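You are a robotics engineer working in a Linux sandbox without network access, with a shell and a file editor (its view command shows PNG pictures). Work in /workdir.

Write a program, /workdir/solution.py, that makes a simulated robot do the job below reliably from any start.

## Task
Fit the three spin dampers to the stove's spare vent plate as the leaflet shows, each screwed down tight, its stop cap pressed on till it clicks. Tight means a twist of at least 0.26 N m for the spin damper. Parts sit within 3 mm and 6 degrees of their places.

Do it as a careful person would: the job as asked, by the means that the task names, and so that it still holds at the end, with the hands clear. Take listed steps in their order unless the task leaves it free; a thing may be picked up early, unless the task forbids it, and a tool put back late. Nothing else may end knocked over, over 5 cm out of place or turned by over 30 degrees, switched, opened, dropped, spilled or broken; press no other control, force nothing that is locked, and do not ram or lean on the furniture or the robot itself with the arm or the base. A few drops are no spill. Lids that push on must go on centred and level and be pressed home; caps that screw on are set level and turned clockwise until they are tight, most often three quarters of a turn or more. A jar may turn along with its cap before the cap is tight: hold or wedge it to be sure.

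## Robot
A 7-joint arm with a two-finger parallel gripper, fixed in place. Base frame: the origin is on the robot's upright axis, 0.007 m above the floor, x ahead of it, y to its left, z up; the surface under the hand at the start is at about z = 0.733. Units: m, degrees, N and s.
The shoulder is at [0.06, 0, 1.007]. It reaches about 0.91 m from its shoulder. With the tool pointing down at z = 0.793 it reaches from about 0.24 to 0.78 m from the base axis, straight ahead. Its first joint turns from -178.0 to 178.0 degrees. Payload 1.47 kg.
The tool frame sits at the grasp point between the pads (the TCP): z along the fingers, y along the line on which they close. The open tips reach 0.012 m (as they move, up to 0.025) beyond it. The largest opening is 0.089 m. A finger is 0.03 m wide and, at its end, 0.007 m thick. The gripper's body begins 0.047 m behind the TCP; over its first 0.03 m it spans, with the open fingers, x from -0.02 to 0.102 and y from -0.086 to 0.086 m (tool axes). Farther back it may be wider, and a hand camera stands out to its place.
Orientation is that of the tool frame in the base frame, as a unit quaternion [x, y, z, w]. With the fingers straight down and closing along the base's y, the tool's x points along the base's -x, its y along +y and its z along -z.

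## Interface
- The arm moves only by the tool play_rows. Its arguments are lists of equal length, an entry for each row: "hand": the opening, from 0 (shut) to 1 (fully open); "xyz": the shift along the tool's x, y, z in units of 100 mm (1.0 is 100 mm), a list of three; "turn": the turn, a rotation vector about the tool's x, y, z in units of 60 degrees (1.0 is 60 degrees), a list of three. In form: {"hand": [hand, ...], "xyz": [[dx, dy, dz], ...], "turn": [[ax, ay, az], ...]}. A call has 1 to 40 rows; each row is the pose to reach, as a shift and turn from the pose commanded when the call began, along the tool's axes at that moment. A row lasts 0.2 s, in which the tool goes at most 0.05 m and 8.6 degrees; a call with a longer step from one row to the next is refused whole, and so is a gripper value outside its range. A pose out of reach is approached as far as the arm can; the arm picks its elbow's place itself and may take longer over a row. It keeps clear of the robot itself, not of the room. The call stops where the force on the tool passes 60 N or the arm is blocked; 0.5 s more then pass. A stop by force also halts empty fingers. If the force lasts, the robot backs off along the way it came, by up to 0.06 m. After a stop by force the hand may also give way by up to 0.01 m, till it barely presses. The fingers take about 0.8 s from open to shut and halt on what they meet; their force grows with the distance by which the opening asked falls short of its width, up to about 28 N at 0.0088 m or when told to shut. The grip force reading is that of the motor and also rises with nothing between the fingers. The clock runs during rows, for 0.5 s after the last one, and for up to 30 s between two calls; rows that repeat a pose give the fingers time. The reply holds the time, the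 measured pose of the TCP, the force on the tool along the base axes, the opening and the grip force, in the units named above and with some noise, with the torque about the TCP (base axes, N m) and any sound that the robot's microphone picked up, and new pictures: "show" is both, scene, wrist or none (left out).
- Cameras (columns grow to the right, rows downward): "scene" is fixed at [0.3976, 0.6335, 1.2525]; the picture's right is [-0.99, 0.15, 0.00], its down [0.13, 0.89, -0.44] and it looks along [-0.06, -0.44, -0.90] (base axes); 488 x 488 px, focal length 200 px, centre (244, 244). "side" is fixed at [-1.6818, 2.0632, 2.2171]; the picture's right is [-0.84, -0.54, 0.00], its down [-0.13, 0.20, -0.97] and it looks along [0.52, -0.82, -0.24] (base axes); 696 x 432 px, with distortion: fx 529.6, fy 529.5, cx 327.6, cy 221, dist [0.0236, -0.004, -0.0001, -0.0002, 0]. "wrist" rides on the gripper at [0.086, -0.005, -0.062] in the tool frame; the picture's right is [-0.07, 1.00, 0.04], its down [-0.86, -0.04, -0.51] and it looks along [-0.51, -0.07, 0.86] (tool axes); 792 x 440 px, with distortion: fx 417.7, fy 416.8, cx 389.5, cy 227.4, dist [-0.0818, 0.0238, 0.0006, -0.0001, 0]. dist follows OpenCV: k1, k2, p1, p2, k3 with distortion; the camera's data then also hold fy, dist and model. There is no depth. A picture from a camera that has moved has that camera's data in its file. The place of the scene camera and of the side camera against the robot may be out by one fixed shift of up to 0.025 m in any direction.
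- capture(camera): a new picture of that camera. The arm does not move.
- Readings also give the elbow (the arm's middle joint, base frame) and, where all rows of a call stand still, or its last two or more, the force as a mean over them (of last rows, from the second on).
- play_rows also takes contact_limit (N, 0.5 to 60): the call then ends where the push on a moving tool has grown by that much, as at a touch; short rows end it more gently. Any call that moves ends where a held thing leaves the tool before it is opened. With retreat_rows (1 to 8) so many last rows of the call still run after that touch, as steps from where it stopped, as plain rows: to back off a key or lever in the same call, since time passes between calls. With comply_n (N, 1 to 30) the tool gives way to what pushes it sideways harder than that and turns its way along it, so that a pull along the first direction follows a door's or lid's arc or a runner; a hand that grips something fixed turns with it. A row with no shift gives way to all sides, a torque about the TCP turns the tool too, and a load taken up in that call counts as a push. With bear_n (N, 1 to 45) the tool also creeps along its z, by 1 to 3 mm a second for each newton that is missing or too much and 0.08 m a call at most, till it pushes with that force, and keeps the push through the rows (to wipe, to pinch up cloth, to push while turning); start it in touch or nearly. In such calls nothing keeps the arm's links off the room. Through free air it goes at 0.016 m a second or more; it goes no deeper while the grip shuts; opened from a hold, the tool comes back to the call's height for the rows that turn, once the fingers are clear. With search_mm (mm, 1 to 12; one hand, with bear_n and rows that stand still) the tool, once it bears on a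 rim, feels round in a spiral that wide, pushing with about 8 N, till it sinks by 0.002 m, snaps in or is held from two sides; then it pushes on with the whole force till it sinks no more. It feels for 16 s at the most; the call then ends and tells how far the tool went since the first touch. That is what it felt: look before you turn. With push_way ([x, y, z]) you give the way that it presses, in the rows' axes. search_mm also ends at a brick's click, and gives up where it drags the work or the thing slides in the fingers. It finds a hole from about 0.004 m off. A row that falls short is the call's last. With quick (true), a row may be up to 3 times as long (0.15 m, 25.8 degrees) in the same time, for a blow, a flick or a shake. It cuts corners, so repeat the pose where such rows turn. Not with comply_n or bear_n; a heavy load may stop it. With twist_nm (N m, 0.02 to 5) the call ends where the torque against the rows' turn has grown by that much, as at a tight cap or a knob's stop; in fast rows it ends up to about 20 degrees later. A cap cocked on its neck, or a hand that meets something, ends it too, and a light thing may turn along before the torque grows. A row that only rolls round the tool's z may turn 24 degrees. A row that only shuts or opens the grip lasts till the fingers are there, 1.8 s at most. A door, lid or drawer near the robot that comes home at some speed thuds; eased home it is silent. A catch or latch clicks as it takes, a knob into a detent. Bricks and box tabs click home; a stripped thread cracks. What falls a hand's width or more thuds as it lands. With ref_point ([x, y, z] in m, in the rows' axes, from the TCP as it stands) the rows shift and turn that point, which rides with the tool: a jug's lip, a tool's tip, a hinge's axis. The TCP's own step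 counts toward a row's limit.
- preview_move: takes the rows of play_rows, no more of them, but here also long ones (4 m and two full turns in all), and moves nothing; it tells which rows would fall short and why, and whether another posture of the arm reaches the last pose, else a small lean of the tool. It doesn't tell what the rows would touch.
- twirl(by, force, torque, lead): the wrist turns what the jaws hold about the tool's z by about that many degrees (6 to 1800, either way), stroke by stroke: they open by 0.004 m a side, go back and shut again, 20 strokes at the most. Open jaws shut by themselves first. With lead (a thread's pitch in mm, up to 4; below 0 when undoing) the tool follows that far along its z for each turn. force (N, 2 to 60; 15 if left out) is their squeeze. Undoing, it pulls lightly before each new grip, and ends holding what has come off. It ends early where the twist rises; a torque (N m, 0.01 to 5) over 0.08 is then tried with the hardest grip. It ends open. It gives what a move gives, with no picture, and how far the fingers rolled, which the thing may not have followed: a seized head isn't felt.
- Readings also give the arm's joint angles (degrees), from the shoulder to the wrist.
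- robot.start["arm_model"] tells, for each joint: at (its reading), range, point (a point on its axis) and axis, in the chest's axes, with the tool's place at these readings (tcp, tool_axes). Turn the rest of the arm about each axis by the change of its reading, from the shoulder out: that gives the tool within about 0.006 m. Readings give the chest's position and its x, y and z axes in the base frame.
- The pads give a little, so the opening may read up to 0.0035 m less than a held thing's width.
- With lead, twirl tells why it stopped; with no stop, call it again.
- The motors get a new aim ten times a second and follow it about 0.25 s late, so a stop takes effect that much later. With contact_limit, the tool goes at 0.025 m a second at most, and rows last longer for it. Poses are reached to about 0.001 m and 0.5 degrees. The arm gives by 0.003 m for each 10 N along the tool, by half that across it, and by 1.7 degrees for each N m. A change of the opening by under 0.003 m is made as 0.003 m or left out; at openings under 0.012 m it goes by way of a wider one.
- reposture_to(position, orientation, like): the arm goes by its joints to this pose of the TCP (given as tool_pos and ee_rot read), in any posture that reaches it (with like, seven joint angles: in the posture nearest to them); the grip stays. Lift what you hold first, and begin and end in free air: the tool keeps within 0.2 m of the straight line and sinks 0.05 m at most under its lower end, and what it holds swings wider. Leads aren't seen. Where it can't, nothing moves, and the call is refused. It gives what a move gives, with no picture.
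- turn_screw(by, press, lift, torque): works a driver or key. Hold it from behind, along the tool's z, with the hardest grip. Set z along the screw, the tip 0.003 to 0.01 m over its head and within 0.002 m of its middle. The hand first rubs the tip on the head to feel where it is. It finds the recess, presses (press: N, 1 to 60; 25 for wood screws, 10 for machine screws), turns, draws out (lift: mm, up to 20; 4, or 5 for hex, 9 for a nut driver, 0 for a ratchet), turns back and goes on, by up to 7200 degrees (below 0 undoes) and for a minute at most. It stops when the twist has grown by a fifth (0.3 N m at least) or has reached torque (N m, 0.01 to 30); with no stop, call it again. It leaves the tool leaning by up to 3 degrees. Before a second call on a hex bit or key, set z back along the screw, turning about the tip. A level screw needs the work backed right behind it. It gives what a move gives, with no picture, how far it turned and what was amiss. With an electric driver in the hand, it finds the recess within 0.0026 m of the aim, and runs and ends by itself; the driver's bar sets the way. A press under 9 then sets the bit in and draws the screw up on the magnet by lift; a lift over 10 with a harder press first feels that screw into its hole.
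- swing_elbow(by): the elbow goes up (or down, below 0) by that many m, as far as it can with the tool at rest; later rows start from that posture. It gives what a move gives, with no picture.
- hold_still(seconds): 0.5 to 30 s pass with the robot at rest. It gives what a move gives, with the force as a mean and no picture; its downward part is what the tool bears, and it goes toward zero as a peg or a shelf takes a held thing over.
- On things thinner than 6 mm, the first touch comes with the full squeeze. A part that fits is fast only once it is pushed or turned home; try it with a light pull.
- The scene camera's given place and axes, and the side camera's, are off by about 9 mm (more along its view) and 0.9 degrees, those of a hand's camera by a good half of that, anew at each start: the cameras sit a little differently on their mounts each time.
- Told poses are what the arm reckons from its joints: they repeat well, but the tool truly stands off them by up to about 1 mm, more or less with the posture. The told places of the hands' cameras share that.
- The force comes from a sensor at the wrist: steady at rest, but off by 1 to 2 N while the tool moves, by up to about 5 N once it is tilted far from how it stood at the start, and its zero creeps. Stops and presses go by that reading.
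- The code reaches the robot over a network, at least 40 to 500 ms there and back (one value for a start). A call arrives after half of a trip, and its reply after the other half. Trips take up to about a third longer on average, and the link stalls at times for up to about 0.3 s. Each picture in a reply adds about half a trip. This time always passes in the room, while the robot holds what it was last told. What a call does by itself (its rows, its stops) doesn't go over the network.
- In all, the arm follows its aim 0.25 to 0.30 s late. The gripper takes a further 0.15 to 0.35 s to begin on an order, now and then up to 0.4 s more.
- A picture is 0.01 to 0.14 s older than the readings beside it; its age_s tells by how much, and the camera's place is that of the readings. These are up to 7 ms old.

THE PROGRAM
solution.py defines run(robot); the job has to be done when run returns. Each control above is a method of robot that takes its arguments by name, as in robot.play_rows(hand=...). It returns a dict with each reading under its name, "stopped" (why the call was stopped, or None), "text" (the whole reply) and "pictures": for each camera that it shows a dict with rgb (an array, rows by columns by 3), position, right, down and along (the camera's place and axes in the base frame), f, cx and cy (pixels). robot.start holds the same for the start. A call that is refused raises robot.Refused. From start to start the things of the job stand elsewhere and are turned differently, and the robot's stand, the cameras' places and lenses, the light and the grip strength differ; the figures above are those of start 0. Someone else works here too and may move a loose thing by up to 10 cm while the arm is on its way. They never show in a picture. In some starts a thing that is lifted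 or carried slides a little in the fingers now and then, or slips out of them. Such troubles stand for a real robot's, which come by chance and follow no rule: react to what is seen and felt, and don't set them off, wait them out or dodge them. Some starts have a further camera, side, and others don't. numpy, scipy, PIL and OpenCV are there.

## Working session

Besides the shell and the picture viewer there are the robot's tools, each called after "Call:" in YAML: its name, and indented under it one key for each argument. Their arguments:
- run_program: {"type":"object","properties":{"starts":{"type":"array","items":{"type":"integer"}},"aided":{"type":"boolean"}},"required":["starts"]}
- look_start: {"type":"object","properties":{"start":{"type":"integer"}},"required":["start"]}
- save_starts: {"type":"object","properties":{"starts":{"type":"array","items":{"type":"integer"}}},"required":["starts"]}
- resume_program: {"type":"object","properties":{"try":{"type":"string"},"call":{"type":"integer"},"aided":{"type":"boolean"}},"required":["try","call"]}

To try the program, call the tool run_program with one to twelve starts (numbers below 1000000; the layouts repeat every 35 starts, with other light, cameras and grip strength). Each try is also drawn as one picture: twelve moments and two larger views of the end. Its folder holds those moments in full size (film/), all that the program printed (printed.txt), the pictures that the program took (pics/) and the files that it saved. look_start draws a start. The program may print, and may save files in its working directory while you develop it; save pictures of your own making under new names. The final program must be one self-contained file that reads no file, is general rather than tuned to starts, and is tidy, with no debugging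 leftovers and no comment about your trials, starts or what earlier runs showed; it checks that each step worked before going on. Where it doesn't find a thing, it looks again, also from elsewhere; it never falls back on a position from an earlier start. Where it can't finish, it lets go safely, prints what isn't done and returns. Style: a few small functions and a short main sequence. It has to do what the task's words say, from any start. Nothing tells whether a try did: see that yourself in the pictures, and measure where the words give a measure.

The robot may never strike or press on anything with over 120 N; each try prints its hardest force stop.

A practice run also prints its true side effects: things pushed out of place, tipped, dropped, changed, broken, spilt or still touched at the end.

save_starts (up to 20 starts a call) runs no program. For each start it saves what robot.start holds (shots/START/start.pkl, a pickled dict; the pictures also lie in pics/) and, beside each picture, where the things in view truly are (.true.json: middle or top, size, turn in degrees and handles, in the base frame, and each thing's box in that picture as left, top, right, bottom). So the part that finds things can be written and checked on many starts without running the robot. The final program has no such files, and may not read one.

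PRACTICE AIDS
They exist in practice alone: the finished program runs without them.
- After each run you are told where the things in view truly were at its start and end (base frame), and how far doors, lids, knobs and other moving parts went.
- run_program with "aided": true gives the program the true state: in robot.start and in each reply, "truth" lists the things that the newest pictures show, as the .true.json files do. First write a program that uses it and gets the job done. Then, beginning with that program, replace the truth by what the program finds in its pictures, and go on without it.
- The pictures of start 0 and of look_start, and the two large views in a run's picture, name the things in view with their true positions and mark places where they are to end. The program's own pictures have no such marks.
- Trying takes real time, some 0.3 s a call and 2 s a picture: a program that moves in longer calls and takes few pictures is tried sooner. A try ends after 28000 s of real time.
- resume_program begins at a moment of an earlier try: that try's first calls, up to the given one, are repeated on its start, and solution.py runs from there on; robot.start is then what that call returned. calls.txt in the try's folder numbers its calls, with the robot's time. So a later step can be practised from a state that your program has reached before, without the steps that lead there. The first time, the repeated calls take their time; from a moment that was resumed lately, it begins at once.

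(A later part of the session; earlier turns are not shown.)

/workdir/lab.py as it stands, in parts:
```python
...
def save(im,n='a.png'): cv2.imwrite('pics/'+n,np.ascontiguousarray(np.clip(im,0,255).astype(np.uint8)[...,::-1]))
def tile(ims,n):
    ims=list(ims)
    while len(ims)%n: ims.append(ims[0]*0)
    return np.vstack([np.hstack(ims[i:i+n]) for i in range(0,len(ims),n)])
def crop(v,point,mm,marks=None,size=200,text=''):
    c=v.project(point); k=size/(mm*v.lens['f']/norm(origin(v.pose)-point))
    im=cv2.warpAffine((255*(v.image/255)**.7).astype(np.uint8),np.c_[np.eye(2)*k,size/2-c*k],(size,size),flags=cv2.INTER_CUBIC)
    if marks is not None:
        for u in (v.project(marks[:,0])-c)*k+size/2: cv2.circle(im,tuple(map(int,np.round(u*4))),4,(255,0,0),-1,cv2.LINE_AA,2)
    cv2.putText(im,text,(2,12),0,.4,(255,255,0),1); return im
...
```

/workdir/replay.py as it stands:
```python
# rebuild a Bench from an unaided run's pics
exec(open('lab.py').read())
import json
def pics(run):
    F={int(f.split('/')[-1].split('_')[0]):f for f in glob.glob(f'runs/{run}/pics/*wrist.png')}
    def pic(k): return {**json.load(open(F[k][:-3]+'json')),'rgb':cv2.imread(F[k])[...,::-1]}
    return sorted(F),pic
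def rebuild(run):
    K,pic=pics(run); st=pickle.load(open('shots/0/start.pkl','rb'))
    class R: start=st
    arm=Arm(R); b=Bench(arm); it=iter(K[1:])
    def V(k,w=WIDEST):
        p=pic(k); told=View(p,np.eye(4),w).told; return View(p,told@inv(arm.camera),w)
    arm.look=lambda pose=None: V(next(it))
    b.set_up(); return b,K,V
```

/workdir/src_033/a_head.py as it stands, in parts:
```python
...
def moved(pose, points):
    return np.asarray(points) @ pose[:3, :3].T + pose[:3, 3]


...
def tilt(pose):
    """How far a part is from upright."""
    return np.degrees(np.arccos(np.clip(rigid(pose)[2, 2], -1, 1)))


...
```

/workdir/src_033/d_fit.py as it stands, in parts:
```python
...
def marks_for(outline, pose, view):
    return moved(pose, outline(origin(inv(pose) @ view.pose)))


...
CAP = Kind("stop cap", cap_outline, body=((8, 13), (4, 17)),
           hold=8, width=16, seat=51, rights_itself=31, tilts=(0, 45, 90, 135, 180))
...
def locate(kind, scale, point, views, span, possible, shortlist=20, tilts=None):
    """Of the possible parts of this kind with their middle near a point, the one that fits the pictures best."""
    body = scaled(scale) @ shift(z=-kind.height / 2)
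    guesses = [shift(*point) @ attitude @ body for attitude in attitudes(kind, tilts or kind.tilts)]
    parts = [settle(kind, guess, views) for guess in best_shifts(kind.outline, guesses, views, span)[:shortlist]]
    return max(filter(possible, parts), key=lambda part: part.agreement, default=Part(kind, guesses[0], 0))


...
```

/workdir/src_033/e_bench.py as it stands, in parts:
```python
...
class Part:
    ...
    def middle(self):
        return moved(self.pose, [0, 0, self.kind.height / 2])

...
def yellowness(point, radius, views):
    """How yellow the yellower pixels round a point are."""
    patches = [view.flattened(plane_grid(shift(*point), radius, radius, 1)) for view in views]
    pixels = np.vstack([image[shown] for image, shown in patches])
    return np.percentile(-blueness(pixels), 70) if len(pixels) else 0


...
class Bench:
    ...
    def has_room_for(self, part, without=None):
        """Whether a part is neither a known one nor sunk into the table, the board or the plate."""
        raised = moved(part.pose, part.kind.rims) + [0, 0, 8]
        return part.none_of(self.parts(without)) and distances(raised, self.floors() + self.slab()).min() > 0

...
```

Call:
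run_program:
  starts: [1024,1025,1026,1027,1028,1029,1030,1031,1032,1033,1034,1035]
  aided: false

```text
start 1024: the program ran to its end; ended at 2205 s after 941 calls; force stops 0; side effects: none; picture: runs/033_start1024/film.png
truly, at the start (base frame, m): vent plate middle [0.466, 0.448, 0.785], turned -50.0 degrees; spark screen middle [0.617, 0.145, 0.749], turned -88.0 degrees; spark screen middle [0.665, 0.304, 0.749], turned 69.0 degrees; spark screen middle [0.729, 0.18, 0.738], turned 170.0 degrees; spin damper middle [0.25, 0.536, 0.76], turned 149.0 degrees; stop cap middle [0.456, 0.316, 0.752], turned 84.0 degrees; spin damper middle [0.337, 0.634, 0.76], turned -63.0 degrees; stop cap middle [0.372, 0.297, 0.74], turned 149.0 degrees; spin damper middle [0.116, 0.667, 0.756], turned -171.0 degrees
truly, at the end (base frame, m): vent plate middle [0.467, 0.449, 0.785], turned -51.0 degrees; spark screen middle [0.404, 0.527, 0.774], turned -85.0 degrees; spark screen middle [0.531, 0.372, 0.774], turned -104.0 degrees; spark screen middle [0.467, 0.45, 0.774], turned -79.0 degrees; spin damper middle [0.404, 0.527, 0.791], turned 75.0 degrees; stop cap middle [0.404, 0.527, 0.826], turned -4.0 degrees; spin damper middle [0.531, 0.372, 0.791], turned -63.0 degrees; stop cap middle [0.468, 0.449, 0.826], turned -88.0 degrees; spin damper middle [0.467, 0.449, 0.791], turned -54.0 degrees; stop cap middle [0.531, 0.372, 0.826], turned -8.0 degrees; damper parts board middle [0.435, 0.446, 0.738], turned -44.0 degrees; damper leaflet middle [0.592, 0.671, 0.865], turned -36.0 degrees
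truly, parts that move: brown mailer right outer wall turns from 90 (shut) to 0 (open) degrees: -0 at the start, -0 to -0 on the way, -0 at the end; brown mailer front wall turns from 90 (shut) to 0 (open) degrees: 0 at the start, 0 to 0 on the way, 0 at the end; brown mailer right inner wall turns from 90 (shut) to 0 (open) degrees: 0 at the start, 0 to 0 on the way, 0 at the end; brown mailer back wall turns from 90 (shut) to 0 (open) degrees: -0 at the start, -0 to -0 on the way, -0 at the end; brown mailer left outer wall turns from 90 (shut) to 0 (open) degrees: -0 at the start, -0 to -0 on the way, -0 at the end; brown mailer lid turns from 90 (shut) to 0 (open) degrees: -0 at the start, -0 to -0 on the way, -0 at the end; brown mailer left lid wing turns from 90 (shut) to 0 (open) degrees: 0 at the start, 0 to 0 on the way, 0 at the end; brown mailer left inner wall turns from 90 (shut) to 0 (open) degrees: 0 at the start, 0 to 0 on the way, 0 at the end
Setback: the spin damper has been moved.
Done: damper 1 is tight at 0.36 N m and its cap has clicked on.
Done: damper 2 is tight at 0.38 N m and its cap has clicked on.
Done: damper 3 is tight at 0.38 N m and its cap has clicked on.

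start 1025: the program ran to its end; ended at 2257 s after 964 calls; force stops 0; side effects: none; picture: runs/033_start1025/film.png
truly, at the start (base frame, m): vent plate middle [0.474, 0.534, 0.795], turned -45.0 degrees; spark screen middle [0.7, 0.269, 0.755], turned -124.0 degrees; brass collar middle [0.237, 0.684, 0.754], turned 23.0 degrees; spark screen middle [0.665, 0.374, 0.755], turned 39.0 degrees; brass collar middle [0.391, 0.469, 0.754], turned -48.0 degrees; spark screen middle [0.62, 0.195, 0.755], turned -128.0 degrees; brass collar middle [0.417, 0.397, 0.754], turned -109.0 degrees; spin damper middle [0.248, 0.572, 0.766], turned 34.0 degrees; stop cap middle [0.375, 0.43, 0.758], turned 135.0 degrees; spin damper middle [0.287, 0.737, 0.766], turned -75.0 degrees; stop cap middle [0.326, 0.492, 0.758], turned -170.0 degrees; spin damper middle [0.16, 0.72, 0.766], turned 112.0 degrees; stop cap middle [0.486, 0.324, 0.758], turned 138.0 degrees; damper parts board middle [0.447, 0.507, 0.743], turned -45.0 degrees
truly, at the end (base frame, m): vent plate middle [0.477, 0.534, 0.795], turned -45.0 degrees; spark screen middle [0.399, 0.613, 0.782], turned 143.0 degrees; spark screen middle [0.477, 0.534, 0.782], turned -17.0 degrees; spin damper middle [0.555, 0.455, 0.801], turned 92.0 degrees; stop cap middle [0.477, 0.534, 0.84], turned -161.0 degrees; spin damper middle [0.477, 0.534, 0.801], turned -78.0 degrees; stop cap middle [0.555, 0.455, 0.84], turned -125.0 degrees; spin damper middle [0.398, 0.614, 0.801], turned -39.0 degrees; stop cap middle [0.398, 0.614, 0.84], turned 51.0 degrees; damper parts board middle [0.448, 0.507, 0.743], turned -45.0 degrees; damper leaflet middle [0.703, 0.645, 0.87], turned -37.0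 degrees
truly, parts that move: brown mailer left outer wall turns from 90 (shut) to 0 (open) degrees: -0 at the start, -0 to -0 on the way, -0 at the end; brown mailer front wall turns from 90 (shut) to 0 (open) degrees: 0 at the start, 0 to 0 on the way, 0 at the end; brown mailer right outer wall turns from 90 (shut) to 0 (open) degrees: -0 at the start, -0 to -0 on the way, -0 at the end; brown mailer left lid wing turns from 90 (shut) to 0 (open) degrees: 0 at the start, 0 to 0 on the way, 0 at the end; brown mailer left back ear turns from 90 (shut) to 0 (open) degrees: 0 at the start, 0 to 0 on the way, 0 at the end; brown mailer lid turns from 90 (shut) to 0 (open) degrees: -0 at the start, -0 to -0 on the way, -0 at the end; brown mailer back wall turns from 90 (shut) to 0 (open) degrees: -0 at the start, -0 to -0 on the way, -0 at the end; brown mailer left inner wall turns from 90 (shut) to 0 (open) degrees: -0 at the start, -0 to -0 on the way, -0 at the end
Setback: the part slipped out of the fingers.
Setback: the spin damper has been moved.
Done: damper 1 is tight at 0.38 N m and its cap has clicked on.
Done: damper 2 is tight at 0.43 N m and its cap has clicked on.
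Done: damper 3 is tight at 0.44 N m and its cap has clicked on.

start 1026: the program ran to its end; ended at 3114 s after 1462 calls; force stops 0; side effects: none; picture: runs/033_start1026/film.png
truly, at the start (base frame, m): vent plate middle [0.509, 0.363, 0.807], turned -44.0 degrees; spark screen middle [0.611, 0.063, 0.767], turned 148.0 degrees; brass collar middle [0.313, 0.279, 0.755], turned -45.0 degrees; spark screen middle [0.703, 0.203, 0.767], turned 155.0 degrees; brass collar middle [0.444, 0.249, 0.766], turned -14.0 degrees; spark screen middle [0.769, 0.137, 0.767], turned 119.0 degrees; brass collar middle [0.378, 0.355, 0.766], turned -1.0 degrees; spin damper middle [0.228, 0.389, 0.775], turned -132.0 degrees; stop cap middle [0.361, 0.281, 0.759], turned 114.0 degrees; spin damper middle [0.336, 0.527, 0.778], turned -165.0 degrees; stop cap middle [0.479, 0.237, 0.77], turned -33.0 degrees; spin damper middle [0.23, 0.604, 0.778], turned 58.0 degrees; stop cap middle [0.401, 0.228, 0.759], turned -146.0 degrees
truly, at the end (base frame, m): vent plate middle [0.511, 0.363, 0.807], turned -44.0 degrees; spark screen middle [0.511, 0.363, 0.795], turned 145.0 degrees; spark screen middle [0.43, 0.442, 0.795], turned -156.0 degrees; spark screen middle [0.591, 0.284, 0.795], turned -90.0 degrees; spin damper middle [0.511, 0.363, 0.814], turned 19.0 degrees; stop cap middle [0.361, 0.281, 0.759], turned 114.0 degrees; spin damper middle [0.591, 0.284, 0.814], turned 9.0 degrees; stop cap middle [0.43, 0.442, 0.853], turned -28.0 degrees; spin damper middle [0.43, 0.442, 0.814], turned 61.0 degrees; stop cap middle [0.591, 0.284, 0.853], turned -96.0 degrees; damper parts board middle [0.482, 0.335, 0.755], turned -44.0 degrees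; damper leaflet middle [0.675, 0.524, 0.882], turned -32.0 degrees
truly, parts that move: brown mailer front wall turns from 90 (shut) to 0 (open) degrees: 0 at the start, 0 to 0 on the way, 0 at the end; brown mailer right inner wall turns from 90 (shut) to 0 (open) degrees: 0 at the start, 0 to 0 on the way, 0 at the end; brown mailer left outer wall turns from 90 (shut) to 0 (open) degrees: -0 at the start, -0 to -0 on the way, -0 at the end; brown mailer right outer wall turns from 90 (shut) to 0 (open) degrees: -0 at the start, -0 to -0 on the way, -0 at the end; brown mailer right front ear turns from 90 (shut) to 0 (open) degrees: -0 at the start, -0 to -0 on the way, -0 at the end; brown mailer left front ear turns from 90 (shut) to 0 (open) degrees: -0 at the start, -0 to -0 on the way, -0 at the end; brown mailer left inner wall turns from 90 (shut) to 0 (open) degrees: 0 at the start, 0 to 0 on the way, 0 at the end
Setback: a stop cap is not where it seemed to be.
Setback: no loose stop cap is to be seen.
Setback: no loose stop cap is to be seen.
Setback: a stop cap is not where it seemed to be.
Setback: no loose stop cap is to be seen.
Setback: a stop cap is not where it seemed to be.
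Setback: no loose stop cap is to be seen.
Setback: no loose stop cap is to be seen.
Not done: one stud's stop cap and all that goes over it, because no loose stop cap is to be seen.
Done: damper 1 is tight at 0.78 N m and its cap has clicked on.
Done: damper 2 is tight at 0.76 N m and its cap has clicked on.

start 1027: the program ran to its end; ended at 2364 s after 994 calls; force stops 0; side effects: none; picture: runs/033_start1027/film.png
truly, at the start (base frame, m): vent plate middle [0.407, 0.425, 0.803], turned -59.0 degrees; spark screen middle [0.486, 0.186, 0.765], turned 176.0 degrees; spark screen middle [0.562, 0.231, 0.765], turned 19.0 degrees; brass collar middle [0.28, 0.344, 0.753], turned 141.0 degrees; spark screen middle [0.642, 0.136, 0.765], turned 33.0 degrees; brass collar middle [0.248, 0.385, 0.753], turned -72.0 degrees; spin damper middle [0.129, 0.523, 0.773], turned -178.0 degrees; stop cap middle [0.354, 0.25, 0.757], turned 164.0 degrees; spin damper middle [0.248, 0.578, 0.776], turned 150.0 degrees; stop cap middle [0.314, 0.36, 0.768], turned -20.0 degrees; spin damper middle [0.101, 0.671, 0.774], turned 127.0 degrees; stop cap middle [0.391, 0.155, 0.757], turned -117.0 degrees; damper parts board middle [0.396, 0.391, 0.754], turned -52.0 degrees; damper leaflet middle [0.545, 0.665, 0.881], turned -42.0 degrees
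truly, at the end (base frame, m): vent plate middle [0.409, 0.426, 0.803], turned -59.0 degrees; spark screen middle [0.354, 0.517, 0.792], turned -160.0 degrees; spark screen middle [0.465, 0.334, 0.792], turned 126.0 degrees; spark screen middle [0.409, 0.426, 0.792], turned -34.0 degrees; spin damper middle [0.464, 0.334, 0.81], turned -36.0 degrees; stop cap middle [0.355, 0.517, 0.847], turned 103.0 degrees; spin damper middle [0.355, 0.517, 0.81], turned 104.0 degrees; stop cap middle [0.464, 0.334, 0.847], turned -3.0 degrees; spin damper middle [0.409, 0.426, 0.81], turned 95.0 degrees; stop cap middle [0.409, 0.426, 0.847], turned -70.0 degrees; damper parts board middle [0.397, 0.391, 0.754], turned -52.0 degrees; damper leaflet middle [0.545, 0.665, 0.881], turned -42.0 degrees
truly, parts that move: brown mailer left front ear turns from 90 (shut) to 0 (open) degrees: -0 at the start, -0 to -0 on the way, -0 at the end; brown mailer left outer wall turns from 90 (shut) to 0 (open) degrees: -0 at the start, -0 to -0 on the way, -0 at the end; brown mailer front wall turns from 90 (shut) to 0 (open) degrees: 0 at the start, 0 to 0 on the way, 0 at the end; brown mailer left inner wall turns from 90 (shut) to 0 (open) degrees: -0 at the start, -0 to -0 on the way, -0 at the end
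Setback: the part slipped out of the fingers.
Done: damper 1 is tight at 0.50 N m and its cap has clicked on.
Done: damper 2 is tight at 0.43 N m and its cap has clicked on.
Done: damper 3 is tight at 0.46 N m and its cap has clicked on.

start 1028: the program ran to its end; ended at 1899 s after 863 calls; force stops 0; side effects: none; picture: runs/033_start1028/film.png
truly, at the start (base frame, m): vent plate middle [0.312, 0.479, 0.798], turned -39.0 degrees; spark screen middle [0.588, 0.262, 0.761], turned 86.0 degrees; brass collar middle [0.04, 0.559, 0.76], turned 95.0 degrees; spark screen middle [0.504, 0.3, 0.761], turned -119.0 degrees; brass collar middle [0.144, 0.455, 0.76], turned -25.0 degrees; spark screen middle [0.462, 0.182, 0.761], turned 39.0 degrees; brass collar middle [0.215, 0.388, 0.76], turned -113.0 degrees; spin damper middle [-0.022, 0.533, 0.769], turned -57.0 degrees; stop cap middle [0.26, 0.39, 0.764], turned -18.0 degrees; spin damper middle [0.148, 0.638, 0.772], turned 50.0 degrees; stop cap middle [0.294, 0.338, 0.764], turned 161.0 degrees; spin damper middle [0.055, 0.66, 0.772], turned -114.0 degrees; stop cap middle [0.304, 0.265, 0.752], turned 24.0 degrees
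truly, at the end (base frame, m): vent plate middle [0.313, 0.48, 0.798], turned -39.0 degrees; spark screen middle [0.313, 0.479, 0.786], turned 161.0 degrees; spark screen middle [0.233, 0.544, 0.786], turned -111.0 degrees; spark screen middle [0.393, 0.415, 0.786], turned 60.0 degrees; spin damper middle [0.313, 0.48, 0.804], turned -111.0 degrees; stop cap middle [0.393, 0.415, 0.839], turned 14.0 degrees; spin damper middle [0.393, 0.415, 0.804], turned -123.0 degrees; stop cap middle [0.313, 0.48, 0.839], turned -104.0 degrees; spin damper middle [0.233, 0.545, 0.804], turned 19.0 degrees; stop cap middle [0.233, 0.545, 0.839], turned -32.0 degrees; damper parts board middle [0.281, 0.452, 0.75], turned -38.0 degrees; damper leaflet middle [0.421, 0.711, 0.876], turned -40.0 degrees
truly, parts that move: brown mailer front wall turns from 90 (shut) to 0 (open) degrees: 0 at the start, 0 to 0 on the way, 0 at the end; brown mailer left outer wall turns from 90 (shut) to 0 (open) degrees: -0 at the start, -0 to -0 on the way, -0 at the end; brown mailer left inner wall turns from 90 (shut) to 0 (open) degrees: 0 at the start, 0 to 0 on the way, 0 at the end
Done: damper 1 is tight at 0.47 N m and its cap has clicked on.
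Done: damper 2 is tight at 0.76 N m and its cap has clicked on.
Done: damper 3 is tight at 0.57 N m and its cap has clicked on.

start 1029: the program ran to its end; ended at 2193 s after 883 calls; force stops 0; side effects: none; picture: runs/033_start1029/film.png
truly, at the start (base frame, m): vent plate middle [0.417, 0.388, 0.789], turned -39.0 degrees; spark screen middle [0.545, 0.077, 0.748], turned -160.0 degrees; spark screen middle [0.586, 0.247, 0.751], turned 61.0 degrees; spark screen middle [0.691, 0.137, 0.75], turned -77.0 degrees; brass collar middle [0.389, 0.304, 0.751], turned 34.0 degrees; spin damper middle [0.11, 0.458, 0.762], turned -150.0 degrees; spin damper middle [0.255, 0.549, 0.762], turned 119.0 degrees; stop cap middle [0.402, 0.267, 0.754], turned -95.0 degrees; spin damper middle [0.17, 0.655, 0.759], turned 15.0 degrees; stop cap middle [0.476, 0.128, 0.743], turned 57.0 degrees; damper parts board middle [0.394, 0.359, 0.74], turned -39.0 degrees
truly, at the end (base frame, m): vent plate middle [0.42, 0.39, 0.789], turned -39.0 degrees; spark screen middle [0.501, 0.324, 0.777], turned -24.0 degrees; spin damper middle [0.501, 0.323, 0.795], turned 3.0 degrees; stop cap middle [0.501, 0.323, 0.832], turned 176.0 degrees; spin damper middle [0.338, 0.456, 0.795], turned 146.0 degrees; stop cap middle [0.42, 0.39, 0.832], turned 35.0 degrees; spin damper middle [0.42, 0.39, 0.795], turned 105.0 degrees; stop cap middle [0.338, 0.456, 0.832], turned -5.0 degrees; damper parts board middle [0.394, 0.359, 0.74], turned -39.0 degrees; damper leaflet middle [0.495, 0.624, 0.867], turned -40.0 degrees
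truly, parts that move: brown mailer front wall turns from 90 (shut) to 0 (open) degrees: 0 at the start, 0 to 0 on the way, 0 at the end; brown mailer right outer wall turns from 90 (shut) to 0 (open) degrees: -0 at the start, -0 to -0 on the way, -0 at the end; brown mailer back wall turns from 90 (shut) to 0 (open) degrees: -0 at the start, -0 to -0 on the way, -0 at the end; brown mailer right inner wall turns from 90 (shut) to 0 (open) degrees: 0 at the start, 0 to 0 on the way, 0 at the end; brown mailer left outer wall turns from 90 (shut) to 0 (open) degrees: -0 at the start, -0 to -0 on the way, -0 at the end; brown mailer left inner wall turns from 90 (shut) to 0 (open) degrees: 0 at the start, 0 to 0 on the way, 0 at the end; brown mailer left front ear turns from 90 (shut) to 0 (open) degrees: -0 at the start, -0 to -0 on the way, -0 at the end; brown mailer lid turns from 90 (shut) to 0 (open) degrees: -0 at the start, -0 to -0 on the way, -0 at the end
Done: damper 1 is tight at 0.38 N m and its cap has clicked on.
Done: damper 2 is tight at 0.37 N m and its cap has clicked on.
Done: damper 3 is tight at 0.39 N m and its cap has clicked on.

start 1030: the program ran to its end; ended at 2228 s after 977 calls; force stops 0; side effects: none; picture: runs/033_start1030/film.png
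truly, at the start (base frame, m): vent plate middle [0.397, 0.433, 0.796], turned -43.0 degrees; spark screen middle [0.455, 0.156, 0.756], turned -121.0 degrees; brass collar middle [0.216, 0.398, 0.747], turned 105.0 degrees; spark screen middle [0.573, 0.266, 0.759], turned -116.0 degrees; brass collar middle [0.354, 0.266, 0.75], turned 124.0 degrees; spark screen middle [0.646, 0.209, 0.759], turned 6.0 degrees; brass collar middle [0.279, 0.348, 0.747], turned 50.0 degrees; spin damper middle [0.188, 0.527, 0.77], turned 139.0 degrees; stop cap middle [0.256, 0.378, 0.751], turned 130.0 degrees; spin damper middle [0.24, 0.645, 0.77], turned 157.0 degrees; stop cap middle [0.288, 0.415, 0.762], turned -17.0 degrees; spin damper middle [0.133, 0.624, 0.77], turned -32.0 degrees; stop cap middle [0.484, 0.246, 0.762], turned 171.0 degrees; damper parts board middle [0.386, 0.411, 0.748], turned -48.0 degrees
truly, at the end (base frame, m): vent plate middle [0.399, 0.435, 0.796], turned -43.0 degrees; spark screen middle [0.399, 0.436, 0.785], turned -164.0 degrees; spark screen middle [0.325, 0.506, 0.785], turned -125.0 degrees; spark screen middle [0.474, 0.365, 0.785], turned 8.0 degrees; spin damper middle [0.399, 0.435, 0.802], turned 150.0 degrees; stop cap middle [0.399, 0.435, 0.837], turned 64.0 degrees; spin damper middle [0.324, 0.505, 0.802], turned 70.0 degrees; stop cap middle [0.474, 0.365, 0.837], turned -8.0 degrees; spin damper middle [0.474, 0.365, 0.802], turned 109.0 degrees; stop cap middle [0.324, 0.505, 0.837], turned -163.0 degrees; damper parts board middle [0.387, 0.412, 0.748], turned -48.0 degrees; damper leaflet middle [0.593, 0.565, 0.875], turned -45.0 degrees
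truly, parts that move: brown mailer front wall turns from 90 (shut) to 0 (open) degrees: 0 at the start, 0 to 0 on the way, 0 at the end; brown mailer left front ear turns from 90 (shut) to 0 (open) degrees: -0 at the start, -0 to -0 on the way, -0 at the end; brown mailer right inner wall turns from 90 (shut) to 0 (open) degrees: 0 at the start, 0 to 0 on the way, 0 at the end; brown mailer right outer wall turns from 90 (shut) to 0 (open) degrees: -0 at the start, -0 to -0 on the way, -0 at the end; brown mailer left outer wall turns from 90 (shut) to 0 (open) degrees: -0 at the start, -0 to -0 on the way, -0 at the end; brown mailer left inner wall turns from 90 (shut) to 0 (open) degrees: 0 at the start, 0 to 0 on the way, 0 at the end; brown mailer back wall turns from 90 (shut) to 0 (open) degrees: -0 at the start, -0 to -0 on the way, -0 at the end; brown mailer left lid wing turns from 90 (shut) to 0 (open) degrees: 0 at the start, 0 to 0 on the way, 0 at the end
Setback: the part slipped out of the fingers.
Done: damper 1 is tight at 0.56 N m and its cap has clicked on.
Done: damper 2 is tight at 0.46 N m and its cap has clicked on.
Done: damper 3 is tight at 0.76 N m and its cap has clicked on.

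start 1031: the program ran to its end; ended at 2075 s after 959 calls; force stops 0; side effects: none; picture: runs/033_start1031/film.png
truly, at the start (base frame, m): vent plate middle [0.507, 0.486, 0.805], turned -49.0 degrees; spark screen middle [0.603, 0.159, 0.765], turned 34.0 degrees; brass collar middle [0.284, 0.477, 0.753], turned 30.0 degrees; spark screen middle [0.66, 0.298, 0.765], turned -92.0 degrees; brass collar middle [0.372, 0.456, 0.765], turned -133.0 degrees; spark screen middle [0.743, 0.262, 0.765], turned 48.0 degrees; brass collar middle [0.337, 0.449, 0.765], turned -58.0 degrees; spin damper middle [0.208, 0.545, 0.773], turned -95.0 degrees; stop cap middle [0.402, 0.391, 0.768], turned 19.0 degrees; spin damper middle [0.33, 0.665, 0.777], turned 17.0 degrees; stop cap middle [0.438, 0.402, 0.768], turned 101.0 degrees; spin damper middle [0.149, 0.72, 0.773], turned 120.0 degrees; stop cap middle [0.437, 0.286, 0.757], turned -170.0 degrees
truly, at the end (base frame, m): vent plate middle [0.506, 0.488, 0.805], turned -49.0 degrees; spark screen middle [0.579, 0.404, 0.792], turned 11.0 degrees; spark screen middle [0.435, 0.572, 0.792], turned -45.0 degrees; spark screen middle [0.506, 0.488, 0.792], turned -158.0 degrees; spin damper middle [0.579, 0.404, 0.811], turned -28.0 degrees; stop cap middle [0.434, 0.571, 0.849], turned -21.0 degrees; spin damper middle [0.434, 0.571, 0.811], turned 21.0 degrees; stop cap middle [0.579, 0.404, 0.849], turned -104.0 degrees; spin damper middle [0.506, 0.488, 0.811], turned 162.0 degrees; stop cap middle [0.506, 0.488, 0.849], turned -155.0 degrees; damper parts board middle [0.471, 0.459, 0.754], turned -47.0 degrees; damper leaflet middle [0.677, 0.655, 0.881], turned -43.0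 degrees
truly, parts that move: brown mailer front wall turns from 90 (shut) to 0 (open) degrees: 0 at the start, 0 to 0 on the way, 0 at the end; brown mailer back wall turns from 90 (shut) to 0 (open) degrees: -0 at the start, -0 to -0 on the way, -0 at the end; brown mailer right inner wall turns from 90 (shut) to 0 (open) degrees: 0 at the start, 0 to 0 on the way, 0 at the end; brown mailer right outer wall turns from 90 (shut) to 0 (open) degrees: -0 at the start, -0 to -0 on the way, -0 at the end; brown mailer left outer wall turns from 90 (shut) to 0 (open) degrees: -0 at the start, -0 to -0 on the way, -0 at the end; brown mailer left inner wall turns from 90 (shut) to 0 (open) degrees: 0 at the start, 0 to 0 on the way, 0 at the end; brown mailer lid turns from 90 (shut) to 0 (open) degrees: -0 at the start, -0 to -0 on the way, -0 at the end
Done: damper 1 is tight at 0.51 N m and its cap has clicked on.
Done: damper 2 is tight at 0.78 N m and its cap has clicked on.
Done: damper 3 is tight at 0.48 N m and its cap has clicked on.

start 1032: the program ran to its end; ended at 2240 s after 989 calls; force stops 0; side effects: none; picture: runs/033_start1032/film.png
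truly, at the start (base frame, m): vent plate middle [0.517, 0.331, 0.789], turned -50.0 degrees; spark screen middle [0.603, 0.105, 0.753], turned -175.0 degrees; spark screen middle [0.782, 0.066, 0.75], turned 91.0 degrees; brass collar middle [0.417, 0.234, 0.752], turned -3.0 degrees; spark screen middle [0.696, 0.009, 0.753], turned -154.0 degrees; brass collar middle [0.439, 0.291, 0.752], turned -74.0 degrees; spin damper middle [0.186, 0.486, 0.76], turned -50.0 degrees; stop cap middle [0.48, 0.156, 0.755], turned 153.0 degrees; spin damper middle [0.385, 0.525, 0.763], turned -77.0 degrees; stop cap middle [0.392, 0.192, 0.743], turned 51.0 degrees; spin damper middle [0.292, 0.654, 0.758], turned -52.0 degrees; stop cap middle [0.507, 0.085, 0.744], turned 101.0 degrees; damper parts board middle [0.488, 0.306, 0.741], turned -50.0 degrees
truly, at the end (base frame, m): vent plate middle [0.52, 0.331, 0.789], turned -50.0 degrees; spark screen middle [0.454, 0.41, 0.778], turned 158.0 degrees; spark screen middle [0.585, 0.252, 0.778], turned -75.0 degrees; spin damper middle [0.52, 0.331, 0.795], turned -14.0 degrees; stop cap middle [0.585, 0.253, 0.83], turned -81.0 degrees; spin damper middle [0.454, 0.41, 0.795], turned 115.0 degrees; stop cap middle [0.52, 0.331, 0.83], turned -95.0 degrees; spin damper middle [0.585, 0.253, 0.795], turned -25.0 degrees; stop cap middle [0.454, 0.41, 0.83], turned 32.0 degrees; damper parts board middle [0.489, 0.306, 0.741], turned -50.0 degrees; damper leaflet middle [0.754, 0.405, 0.868], turned -48.0 degrees
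truly, parts that move: brown mailer front wall turns from 90 (shut) to 0 (open) degrees: 0 at the start, 0 to 0 on the way, 0 at the end; brown mailer left outer wall turns from 90 (shut) to 0 (open) degrees: -0 at the start, -0 to -0 on the way, -0 at the end; brown mailer left inner wall turns from 90 (shut) to 0 (open) degrees: 0 at the start, 0 to 0 on the way, 0 at the end
Setback: the brass collar has been moved.
Done: damper 1 is tight at 0.46 N m and its cap has clicked on.
Done: damper 2 is tight at 0.47 N m and its cap has clicked on.
Done: damper 3 is tight at 0.47 N m and its cap has clicked on.

start 1033: the program ran to its end; ended at 1962 s after 900 calls; force stops 0; side effects: none; picture: runs/033_start1033/film.png
truly, at the start (base frame, m): vent plate middle [0.59, 0.291, 0.801], turned -58.0 degrees; spark screen middle [0.644, 0.003, 0.764], turned -8.0 degrees; spark screen middle [0.736, 0.112, 0.764], turned 143.0 degrees; brass collar middle [0.476, 0.224, 0.763], turned 158.0 degrees; spark screen middle [0.852, -0.035, 0.752], turned 22.0 degrees; brass collar middle [0.44, 0.277, 0.763], turned -168.0 degrees; spin damper middle [0.342, 0.355, 0.772], turned 30.0 degrees; stop cap middle [0.435, 0.231, 0.755], turned 123.0 degrees; spin damper middle [0.419, 0.541, 0.775], turned -179.0 degrees; stop cap middle [0.545, 0.18, 0.767], turned 156.0 degrees; spin damper middle [0.29, 0.51, 0.775], turned -66.0 degrees; stop cap middle [0.585, 0.023, 0.755], turned 139.0 degrees; damper parts board middle [0.559, 0.277, 0.753], turned -52.0 degrees
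truly, at the end (base frame, m): vent plate middle [0.591, 0.293, 0.801], turned -58.0 degrees; spark screen middle [0.646, 0.203, 0.79], turned 161.0 degrees; spark screen middle [0.536, 0.381, 0.79], turned 166.0 degrees; spark screen middle [0.591, 0.293, 0.79], turned 107.0 degrees; spin damper middle [0.591, 0.293, 0.807], turned 129.0 degrees; stop cap middle [0.591, 0.293, 0.843], turned 165.0 degrees; spin damper middle [0.536, 0.381, 0.807], turned 79.0 degrees; stop cap middle [0.536, 0.381, 0.843], turned -46.0 degrees; spin damper middle [0.646, 0.204, 0.807], turned 30.0 degrees; stop cap middle [0.646, 0.204, 0.843], turned -147.0 degrees; damper parts board middle [0.559, 0.278, 0.753], turned -52.0 degrees; damper leaflet middle [0.806, 0.451, 0.879], turned -50.0 degrees
truly, parts that move: brown mailer right outer wall turns from 90 (shut) to 0 (open) degrees: -0 at the start, -0 to -0 on the way, -0 at the end; brown mailer right front ear turns from 90 (shut) to 0 (open) degrees: -0 at the start, -0 to -0 on the way, -0 at the end; brown mailer front wall turns from 90 (shut) to 0 (open) degrees: 0 at the start, 0 to 0 on the way, 0 at the end; brown mailer right inner wall turns from 90 (shut) to 0 (open) degrees: 0 at the start, 0 to 0 on the way, 0 at the end; brown mailer left outer wall turns from 90 (shut) to 0 (open) degrees: -0 at the start, -0 to -0 on the way, -0 at the end; brown mailer left front ear turns from 90 (shut) to 0 (open) degrees: -0 at the start, -0 to -0 on the way, -0 at the end
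Done: damper 1 is tight at 0.38 N m and its cap has clicked on.
Done: damper 2 is tight at 0.42 N m and its cap has clicked on.
Done: damper 3 is tight at 0.40 N m and its cap has clicked on.

start 1034: the program ran to its end; ended at 2888 s after 1321 calls; force stops 0; side effects: none; picture: runs/033_start1034/film.png
truly, at the start (base frame, m): vent plate middle [0.531, 0.374, 0.791], turned -47.0 degrees; spark screen middle [0.586, 0.066, 0.748], turned 60.0 degrees; brass collar middle [0.328, 0.418, 0.752], turned 11.0 degrees; spark screen middle [0.713, 0.213, 0.753], turned 52.0 degrees; brass collar middle [0.395, 0.343, 0.752], turned -76.0 degrees; spark screen middle [0.789, 0.12, 0.753], turned -107.0 degrees; brass collar middle [0.429, 0.271, 0.741], turned 42.0 degrees; spin damper middle [0.312, 0.506, 0.764], turned 119.0 degrees; stop cap middle [0.508, 0.232, 0.756], turned -54.0 degrees; spin damper middle [0.408, 0.556, 0.764], turned 132.0 degrees; stop cap middle [0.449, 0.304, 0.756], turned 117.0 degrees; spin damper middle [0.267, 0.627, 0.764], turned 58.0 degrees; stop cap middle [0.495, 0.197, 0.744], turned 106.0 degrees; damper parts board middle [0.514, 0.357, 0.741], turned -50.0 degrees
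truly, at the end (base frame, m): vent plate middle [0.532, 0.375, 0.791], turned -47.0 degrees; spin damper middle [0.46, 0.454, 0.797], turned -153.0 degrees; stop cap middle [0.605, 0.297, 0.834], turned 111.0 degrees; spin damper middle [0.605, 0.297, 0.797], turned -112.0 degrees; stop cap middle [0.46, 0.454, 0.834], turned -55.0 degrees; spin damper middle [0.532, 0.375, 0.797], turned 108.0 degrees; stop cap middle [0.532, 0.375, 0.834], turned 37.0 degrees; damper parts board middle [0.515, 0.358, 0.741], turned -50.0 degrees; damper leaflet middle [0.711, 0.606, 0.868], turned -50.0 degrees
Setback: a stop cap is not where it seemed to be.
Setback: a stop cap is not where it seemed to be.
Setback: no loose stop cap is to be seen.
Setback: a stop cap is not where it seemed to be.
Setback: no loose stop cap is to be seen.
Done: damper 1 is tight at 0.57 N m and its cap has clicked on.
Done: damper 2 is tight at 0.74 N m and its cap has clicked on.
Done: damper 3 is tight at 0.60 N m and its cap has clicked on.

start 1035: the program ran to its end; ended at 2164 s after 960 calls; force stops 0; side effects: none; picture: runs/033_start1035/film.png
truly, at the start (base frame, m): vent plate middle [0.571, 0.456, 0.793], turned -42.0 degrees; spark screen middle [0.652, 0.185, 0.753], turned -147.0 degrees; spark screen middle [0.815, 0.217, 0.753], turned -14.0 degrees; brass collar middle [0.47, 0.392, 0.753], turned -162.0 degrees; spark screen middle [0.755, 0.101, 0.753], turned -51.0 degrees; brass collar middle [0.492, 0.36, 0.753], turned -115.0 degrees; spin damper middle [0.335, 0.499, 0.765], turned 19.0 degrees; stop cap middle [0.52, 0.322, 0.757], turned -156.0 degrees; spin damper middle [0.402, 0.608, 0.765], turned 148.0 degrees; stop cap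 middle [0.396, 0.418, 0.757], turned -111.0 degrees; spin damper middle [0.315, 0.699, 0.765], turned 105.0 degrees; stop cap middle [0.588, 0.281, 0.757], turned 135.0 degrees; damper parts board middle [0.545, 0.426, 0.742], turned -42.0 degrees
truly, at the end (base frame, m): vent plate middle [0.571, 0.457, 0.793], turned -42.0 degrees; spark screen middle [0.489, 0.531, 0.781], turned -158.0 degrees; spark screen middle [0.571, 0.458, 0.781], turned -37.0 degrees; spark screen middle [0.653, 0.383, 0.781], turned 40.0 degrees; spin damper middle [0.653, 0.383, 0.799], turned -73.0 degrees; stop cap middle [0.571, 0.457, 0.837], turned -179.0 degrees; spin damper middle [0.489, 0.531, 0.799], turned -114.0 degrees; stop cap middle [0.489, 0.531, 0.837], turned 174.0 degrees; spin damper middle [0.571, 0.457, 0.799], turned -123.0 degrees; stop cap middle [0.653, 0.383, 0.837], turned -100.0 degrees; damper parts board middle [0.545, 0.427, 0.742], turned -42.0 degrees; damper leaflet middle [0.69, 0.619, 0.869], turned -43.0 degrees
truly, parts that move: brown mailer front wall turns from 90 (shut) to 0 (open) degrees: 0 at the start, 0 to 0 on the way, 0 at the end; brown mailer right outer wall turns from 90 (shut) to 0 (open) degrees: -0 at the start, -0 to -0 on the way, -0 at the end; brown mailer right inner wall turns from 90 (shut) to 0 (open) degrees: 0 at the start, 0 to 0 on the way, 0 at the end; brown mailer left front ear turns from 90 (shut) to 0 (open) degrees: -0 at the start, -0 to -0 on the way, -0 at the end
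Setback: the stop cap has been moved.
Done: damper 1 is tight at 0.65 N m and its cap has clicked on.
Done: damper 2 is tight at 0.47 N m and its cap has clicked on.
Done: damper 3 is tight at 0.50 N m and its cap has clicked on.
```

```bash
cd /workdir; cat sh2.py; ls runs/033_start1026/pics/*wrist.png | xargs -n1 basename | cut -d_ -f1 | sort -n | tr '\n' ' '; echo;  ls runs/033_start1034/pics/*wrist.png | xargs -n1 basename | cut -d_ -f1 | sort -n | tr '\n' ' '
```

```text
import cv2,glob,sys,json,numpy as np
# sh2.py RUN_start N1 N2 ... (or a:b:step over picture list) -> pics/a.png
p='runs/'+sys.argv[1]; F={int(f.split('/')[-1].split('_')[0]):f for f in glob.glob(p+'/pics/*wrist.png')}; K=sorted(F); sel=[]
for a in sys.argv[2:]:
    if ':' in a: a=list(map(int,a.split(':'))); sel+=[k for k in K if a[0]<=k<=a[1]][::a[2] if len(a)>2 else 1]
    else: sel.append(min(K,key=lambda k:abs(k-int(a))))
nc=2 if len(sel)<=4 else 3 if len(sel)<=9 else 4; w=1200//nc; ims=[]
for k in sel:
    im=cv2.imread(F[k]); im=cv2.resize((255*(im/255)**.7).astype(np.uint8),(w,w*440//792),interpolation=cv2.INTER_AREA); cv2.putText(im,str(k),(4,16),0,.55,(0,0,255),2); ims.append(im)
while len(ims)%nc: ims.append(ims[0]*0)
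cv2.imwrite('pics/a.png',np.vstack([np.hstack(ims[i:i+nc]) for i in range(0,len(ims),nc)]))
000 001 003 006 008 011 015 017 020 024 027 030 033 035 037 040 044 049 054 062 072 084 086 088 093 096 098 105 115 125 128 130 134 137 139 146 155 165 167 170 173 175 177 179 181 185 187 189 196 205 214 216 218 221 223 226 232 241 249 252 254 258 260 262 269 277 286 288 290 293 295 298 300 302 306 308 310 316 325 333 335 338 446 448 450 453 455 457 463 472 480 482 484 595 597 599 602 604 606 613 621 629 631 633 739 741 743 746 748 750 752 754 757 759 762 768 776 783 785 787 803 806 808 811 813 815 821 829 836 838 840 857 859 861 864 866 868 877 879 881 883 885 887 889 891 894 896 898 903 905 907 911 913 915 919 921 923 927 929 931 935 937 939 943 945 947 951 953 955 959 961 964 968 970 972 976 978 980 984 986 988 997 999 1001 1003 1005 1007 1009 1011 1014 1017 1019 1023 1025 1027 1031 1033 1035 1039 1041 1043 1047 1049 1051 1055 1057 1059 1063 1065 1067 1071 1073 1075 1079 1082 1084 1088 1090 1092 1096 1098 1100 1104 1106 1108 1117 1119 1121 1123 1125 1127 1129 1131 1134 1136 1138 1148 1150 1152 1154 1156 1158 1160 1162 1165 1167 1169 1173 1175 1177 1181 1183 1185 1189 1191 1193 1197 1199 1201 1206 1208 1210 1214 1216 1218 1222 1224 1226 1230 1232 1234 1238 1240 1242 1246 1248 1250 1254 1256 1258 1267 1269 1271 1273 1275 1278 1280 1282 1285 1287 1289 1298 1300 1302 1304 1306 1308 1310 1312 1315 1317 1319 1323 1325 1327 1331 1333 1335 1339 1341 1343 1347 1350 1352 1356 1358 1360 1364 1366 1368 1372 1374 1376 1380 1382 1384 1388 1390 1392 1396 1398 1400 1404 1406 1408 1417 1419 1421 1423 1425 1427 1430 1432 1435 1437 1439 1443 1445 1447 1451 1453 1455 1459 1461 1463 1467 1469 1471 1475 1477 1479 1483 1485 1487 1491 1493 1495 1499 1501 1503 1507 1509 1511 1515 1518 1520 1524 1526 1528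 
000 001 003 006 008 011 015 017 020 026 028 032 034 036 039 041 045 050 055 063 073 085 087 089 094 096 099 107 124 127 129 136 145 155 157 159 164 166 168 175 184 194 196 198 202 204 206 208 210 214 216 218 225 233 243 245 247 251 253 255 261 270 280 282 284 288 290 292 299 307 317 319 321 324 326 329 331 333 337 339 341 347 356 364 366 368 481 483 485 488 490 493 499 507 516 518 521 630 632 634 638 640 642 648 656 664 666 668 780 782 784 787 789 791 793 795 798 800 803 809 817 824 826 828 847 849 851 854 856 858 864 872 880 882 884 901 903 905 908 910 912 921 923 925 927 929 931 933 935 938 940 942 947 949 951 955 957 959 963 965 967 971 973 975 979 981 983 987 989 991 995 997 999 1003 1006 1008 1012 1014 1016 1020 1022 1024 1028 1030 1032 1036 1038 1040 1049 1051 1053 1055 1057 1059 1062 1064 1067 1069 1071 1075 1077 1079 1083 1085 1087 1091 1093 1095 1099 1101 1103 1107 1109 1111 1115 1117 1119 1123 1125 1127 1132 1134 1136 1140 1142 1144 1148 1150 1152 1156 1158 1160 1169 1171 1173 1175 1177 1179 1181 1183 1186 1188 1190 1199 1202 1204 1206 1208 1210 1212 1214 1217 1219 1221 1225 1227 1229 1233 1235 1237 1241 1243 1245 1249 1251 1253 1257 1259 1261 1265 1268 1270 1274 1276 1278 1282 1284 1286 1290 1292 1294 1298 1300 1302 1306 1308 1310 1319 1321 1323 1325 1327 1329 1331 1333 1336 1339 1341 1347 1355 1362 1364 1366 1387 1389 1391 
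```

View /workdir/runs/033_start1026/film.png

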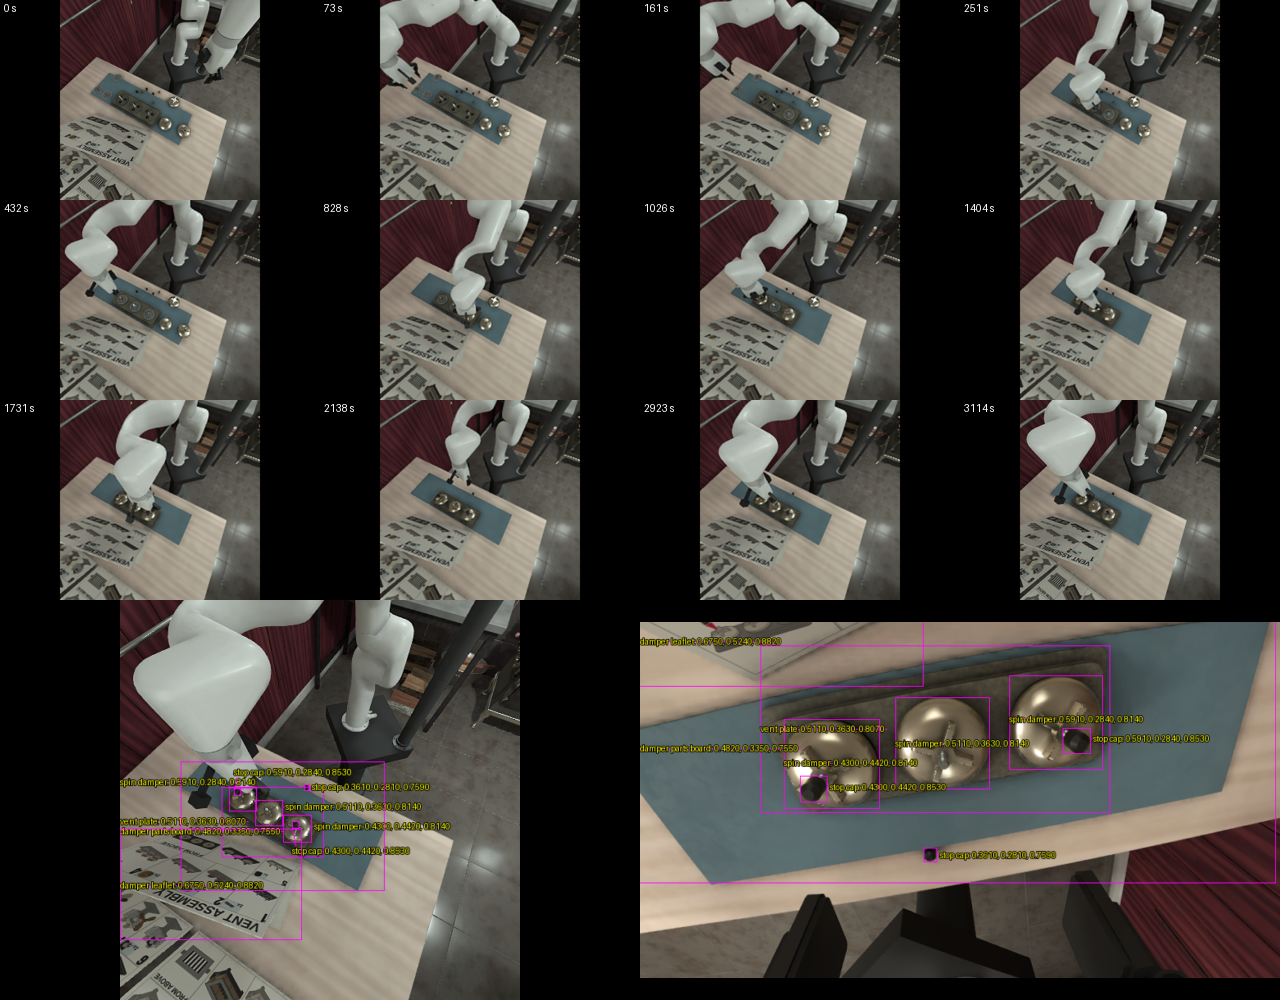

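```bash
cd /workdir && cat > t_cap.py <<'E'
exec(open('replay.py').read())
ims=[]
for run,trip,true in (('033_start1026',(864,866,868),(361,281,759)),('033_start1026',(1134,1136,1138),(361,281,759)),('033_start1034',(908,910,912),(495,197,744)),('033_start1034',(1186,1188,1190),(495,197,744)),('033_start1034',(1336,1339,1341),(495,197,744))):
    b,K,V=rebuild(run); views=[V(k) for k in trip]
    print(run,'scale',b.scale,'board z',b.board[2,3],b.board_half,'true in board',moved(inv(b.board),true))
    print([(p.kind.name,p.middle.round(),round(p.agreement,2)) for p in b.loose if p.kind is CAP])
    b.loose=[]
    p=locate(CAP,b.scale,np.array(true,float),views,16,lambda p:True)
    q=locate(CAP,b.scale,np.array(true,float),views,16,b.has_room_for)
    for r in (p,q): print('  ',r.middle,round(tilt(r.pose)),round(r.agreement,2),b.has_room_for(r),'yellow',round(yellowness(r.middle,6,views),2),'grey',round(b.grey,2))
    ims+=[crop(v,p.middle,45) for v in views]+[crop(v,p.middle,45,marks_for(CAP.outline,p.pose,v)) for v in views]
save(tile(ims,6))
E
python t_cap.py
```

```text
033_start1026 scale 1.0746567037769705 board z 760.868275855344 [376.6 113.4] true in board [ -49.4 -121.6   -1.9]
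[('stop cap', array([400., 228., 759.]), np.float64(0.78)), ('stop cap', array([361., 281., 759.]), np.float64(0.76)), ('stop cap', array([479., 237., 770.]), np.float64(0.82))]
   [361.1 280.5 758.6] 1 0.73 False yellow 0.2 grey 0.25
   [361.3 280.7 759. ] 40 0.48 True yellow 0.2 grey 0.25
033_start1026 scale 1.0746567037769705 board z 760.868275855344 [376.6 113.4] true in board [ -49.4 -121.6   -1.9]
[('stop cap', array([400., 228., 759.]), np.float64(0.78)), ('stop cap', array([361., 281., 759.]), np.float64(0.76)), ('stop cap', array([479., 237., 770.]), np.float64(0.82))]
   [360.9 280.7 758.5] 0 0.73 False yellow 0.21 grey 0.25
   [361.2 281.  759. ] 42 0.47 True yellow 0.2 grey 0.25
033_start1034 scale 1.0188474427486374 board z 747.2252652559812 [383.5 109.7] true in board [ 110.4 -118.6   -3.2]
[('stop cap', array([450., 304., 756.]), np.float64(0.79)), ('stop cap', array([509., 233., 756.]), np.float64(0.81)), ('stop cap', array([496., 198., 744.]), np.float64(0.73))]
   [495.5 197.5 744.2] 1 0.69 False yellow 0.19 grey 0.19
   [495.7 198.5 746.4] 35 0.5 True yellow 0.18 grey 0.19
033_start1034 scale 1.0188474427486374 board z 747.2252652559812 [383.5 109.7] true in board [ 110.4 -118.6   -3.2]
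[('stop cap', array([450., 304., 756.]), np.float64(0.79)), ('stop cap', array([509., 233., 756.]), np.float64(0.81)), ('stop cap', array([496., 198., 744.]), np.float64(0.73))]
   [495.6 197.6 744.3] 1 0.69 False yellow 0.18 grey 0.19
   [496.1 198.5 746.8] 35 0.49 True yellow 0.16 grey 0.19
033_start1034 scale 1.0188474427486374 board z 747.2252652559812 [383.5 109.7] true in board [ 110.4 -118.6   -3.2]
[('stop cap', array([450., 304., 756.]), np.float64(0.79)), ('stop cap', array([509., 233., 756.]), np.float64(0.81)), ('stop cap', array([496., 198., 744.]), np.float64(0.73))]
   [495.3 197.7 744.4] 1 0.67 True yellow 0.19 grey 0.19
   [495.3 197.7 744.4] 1 0.67 True yellow 0.19 grey 0.19
```

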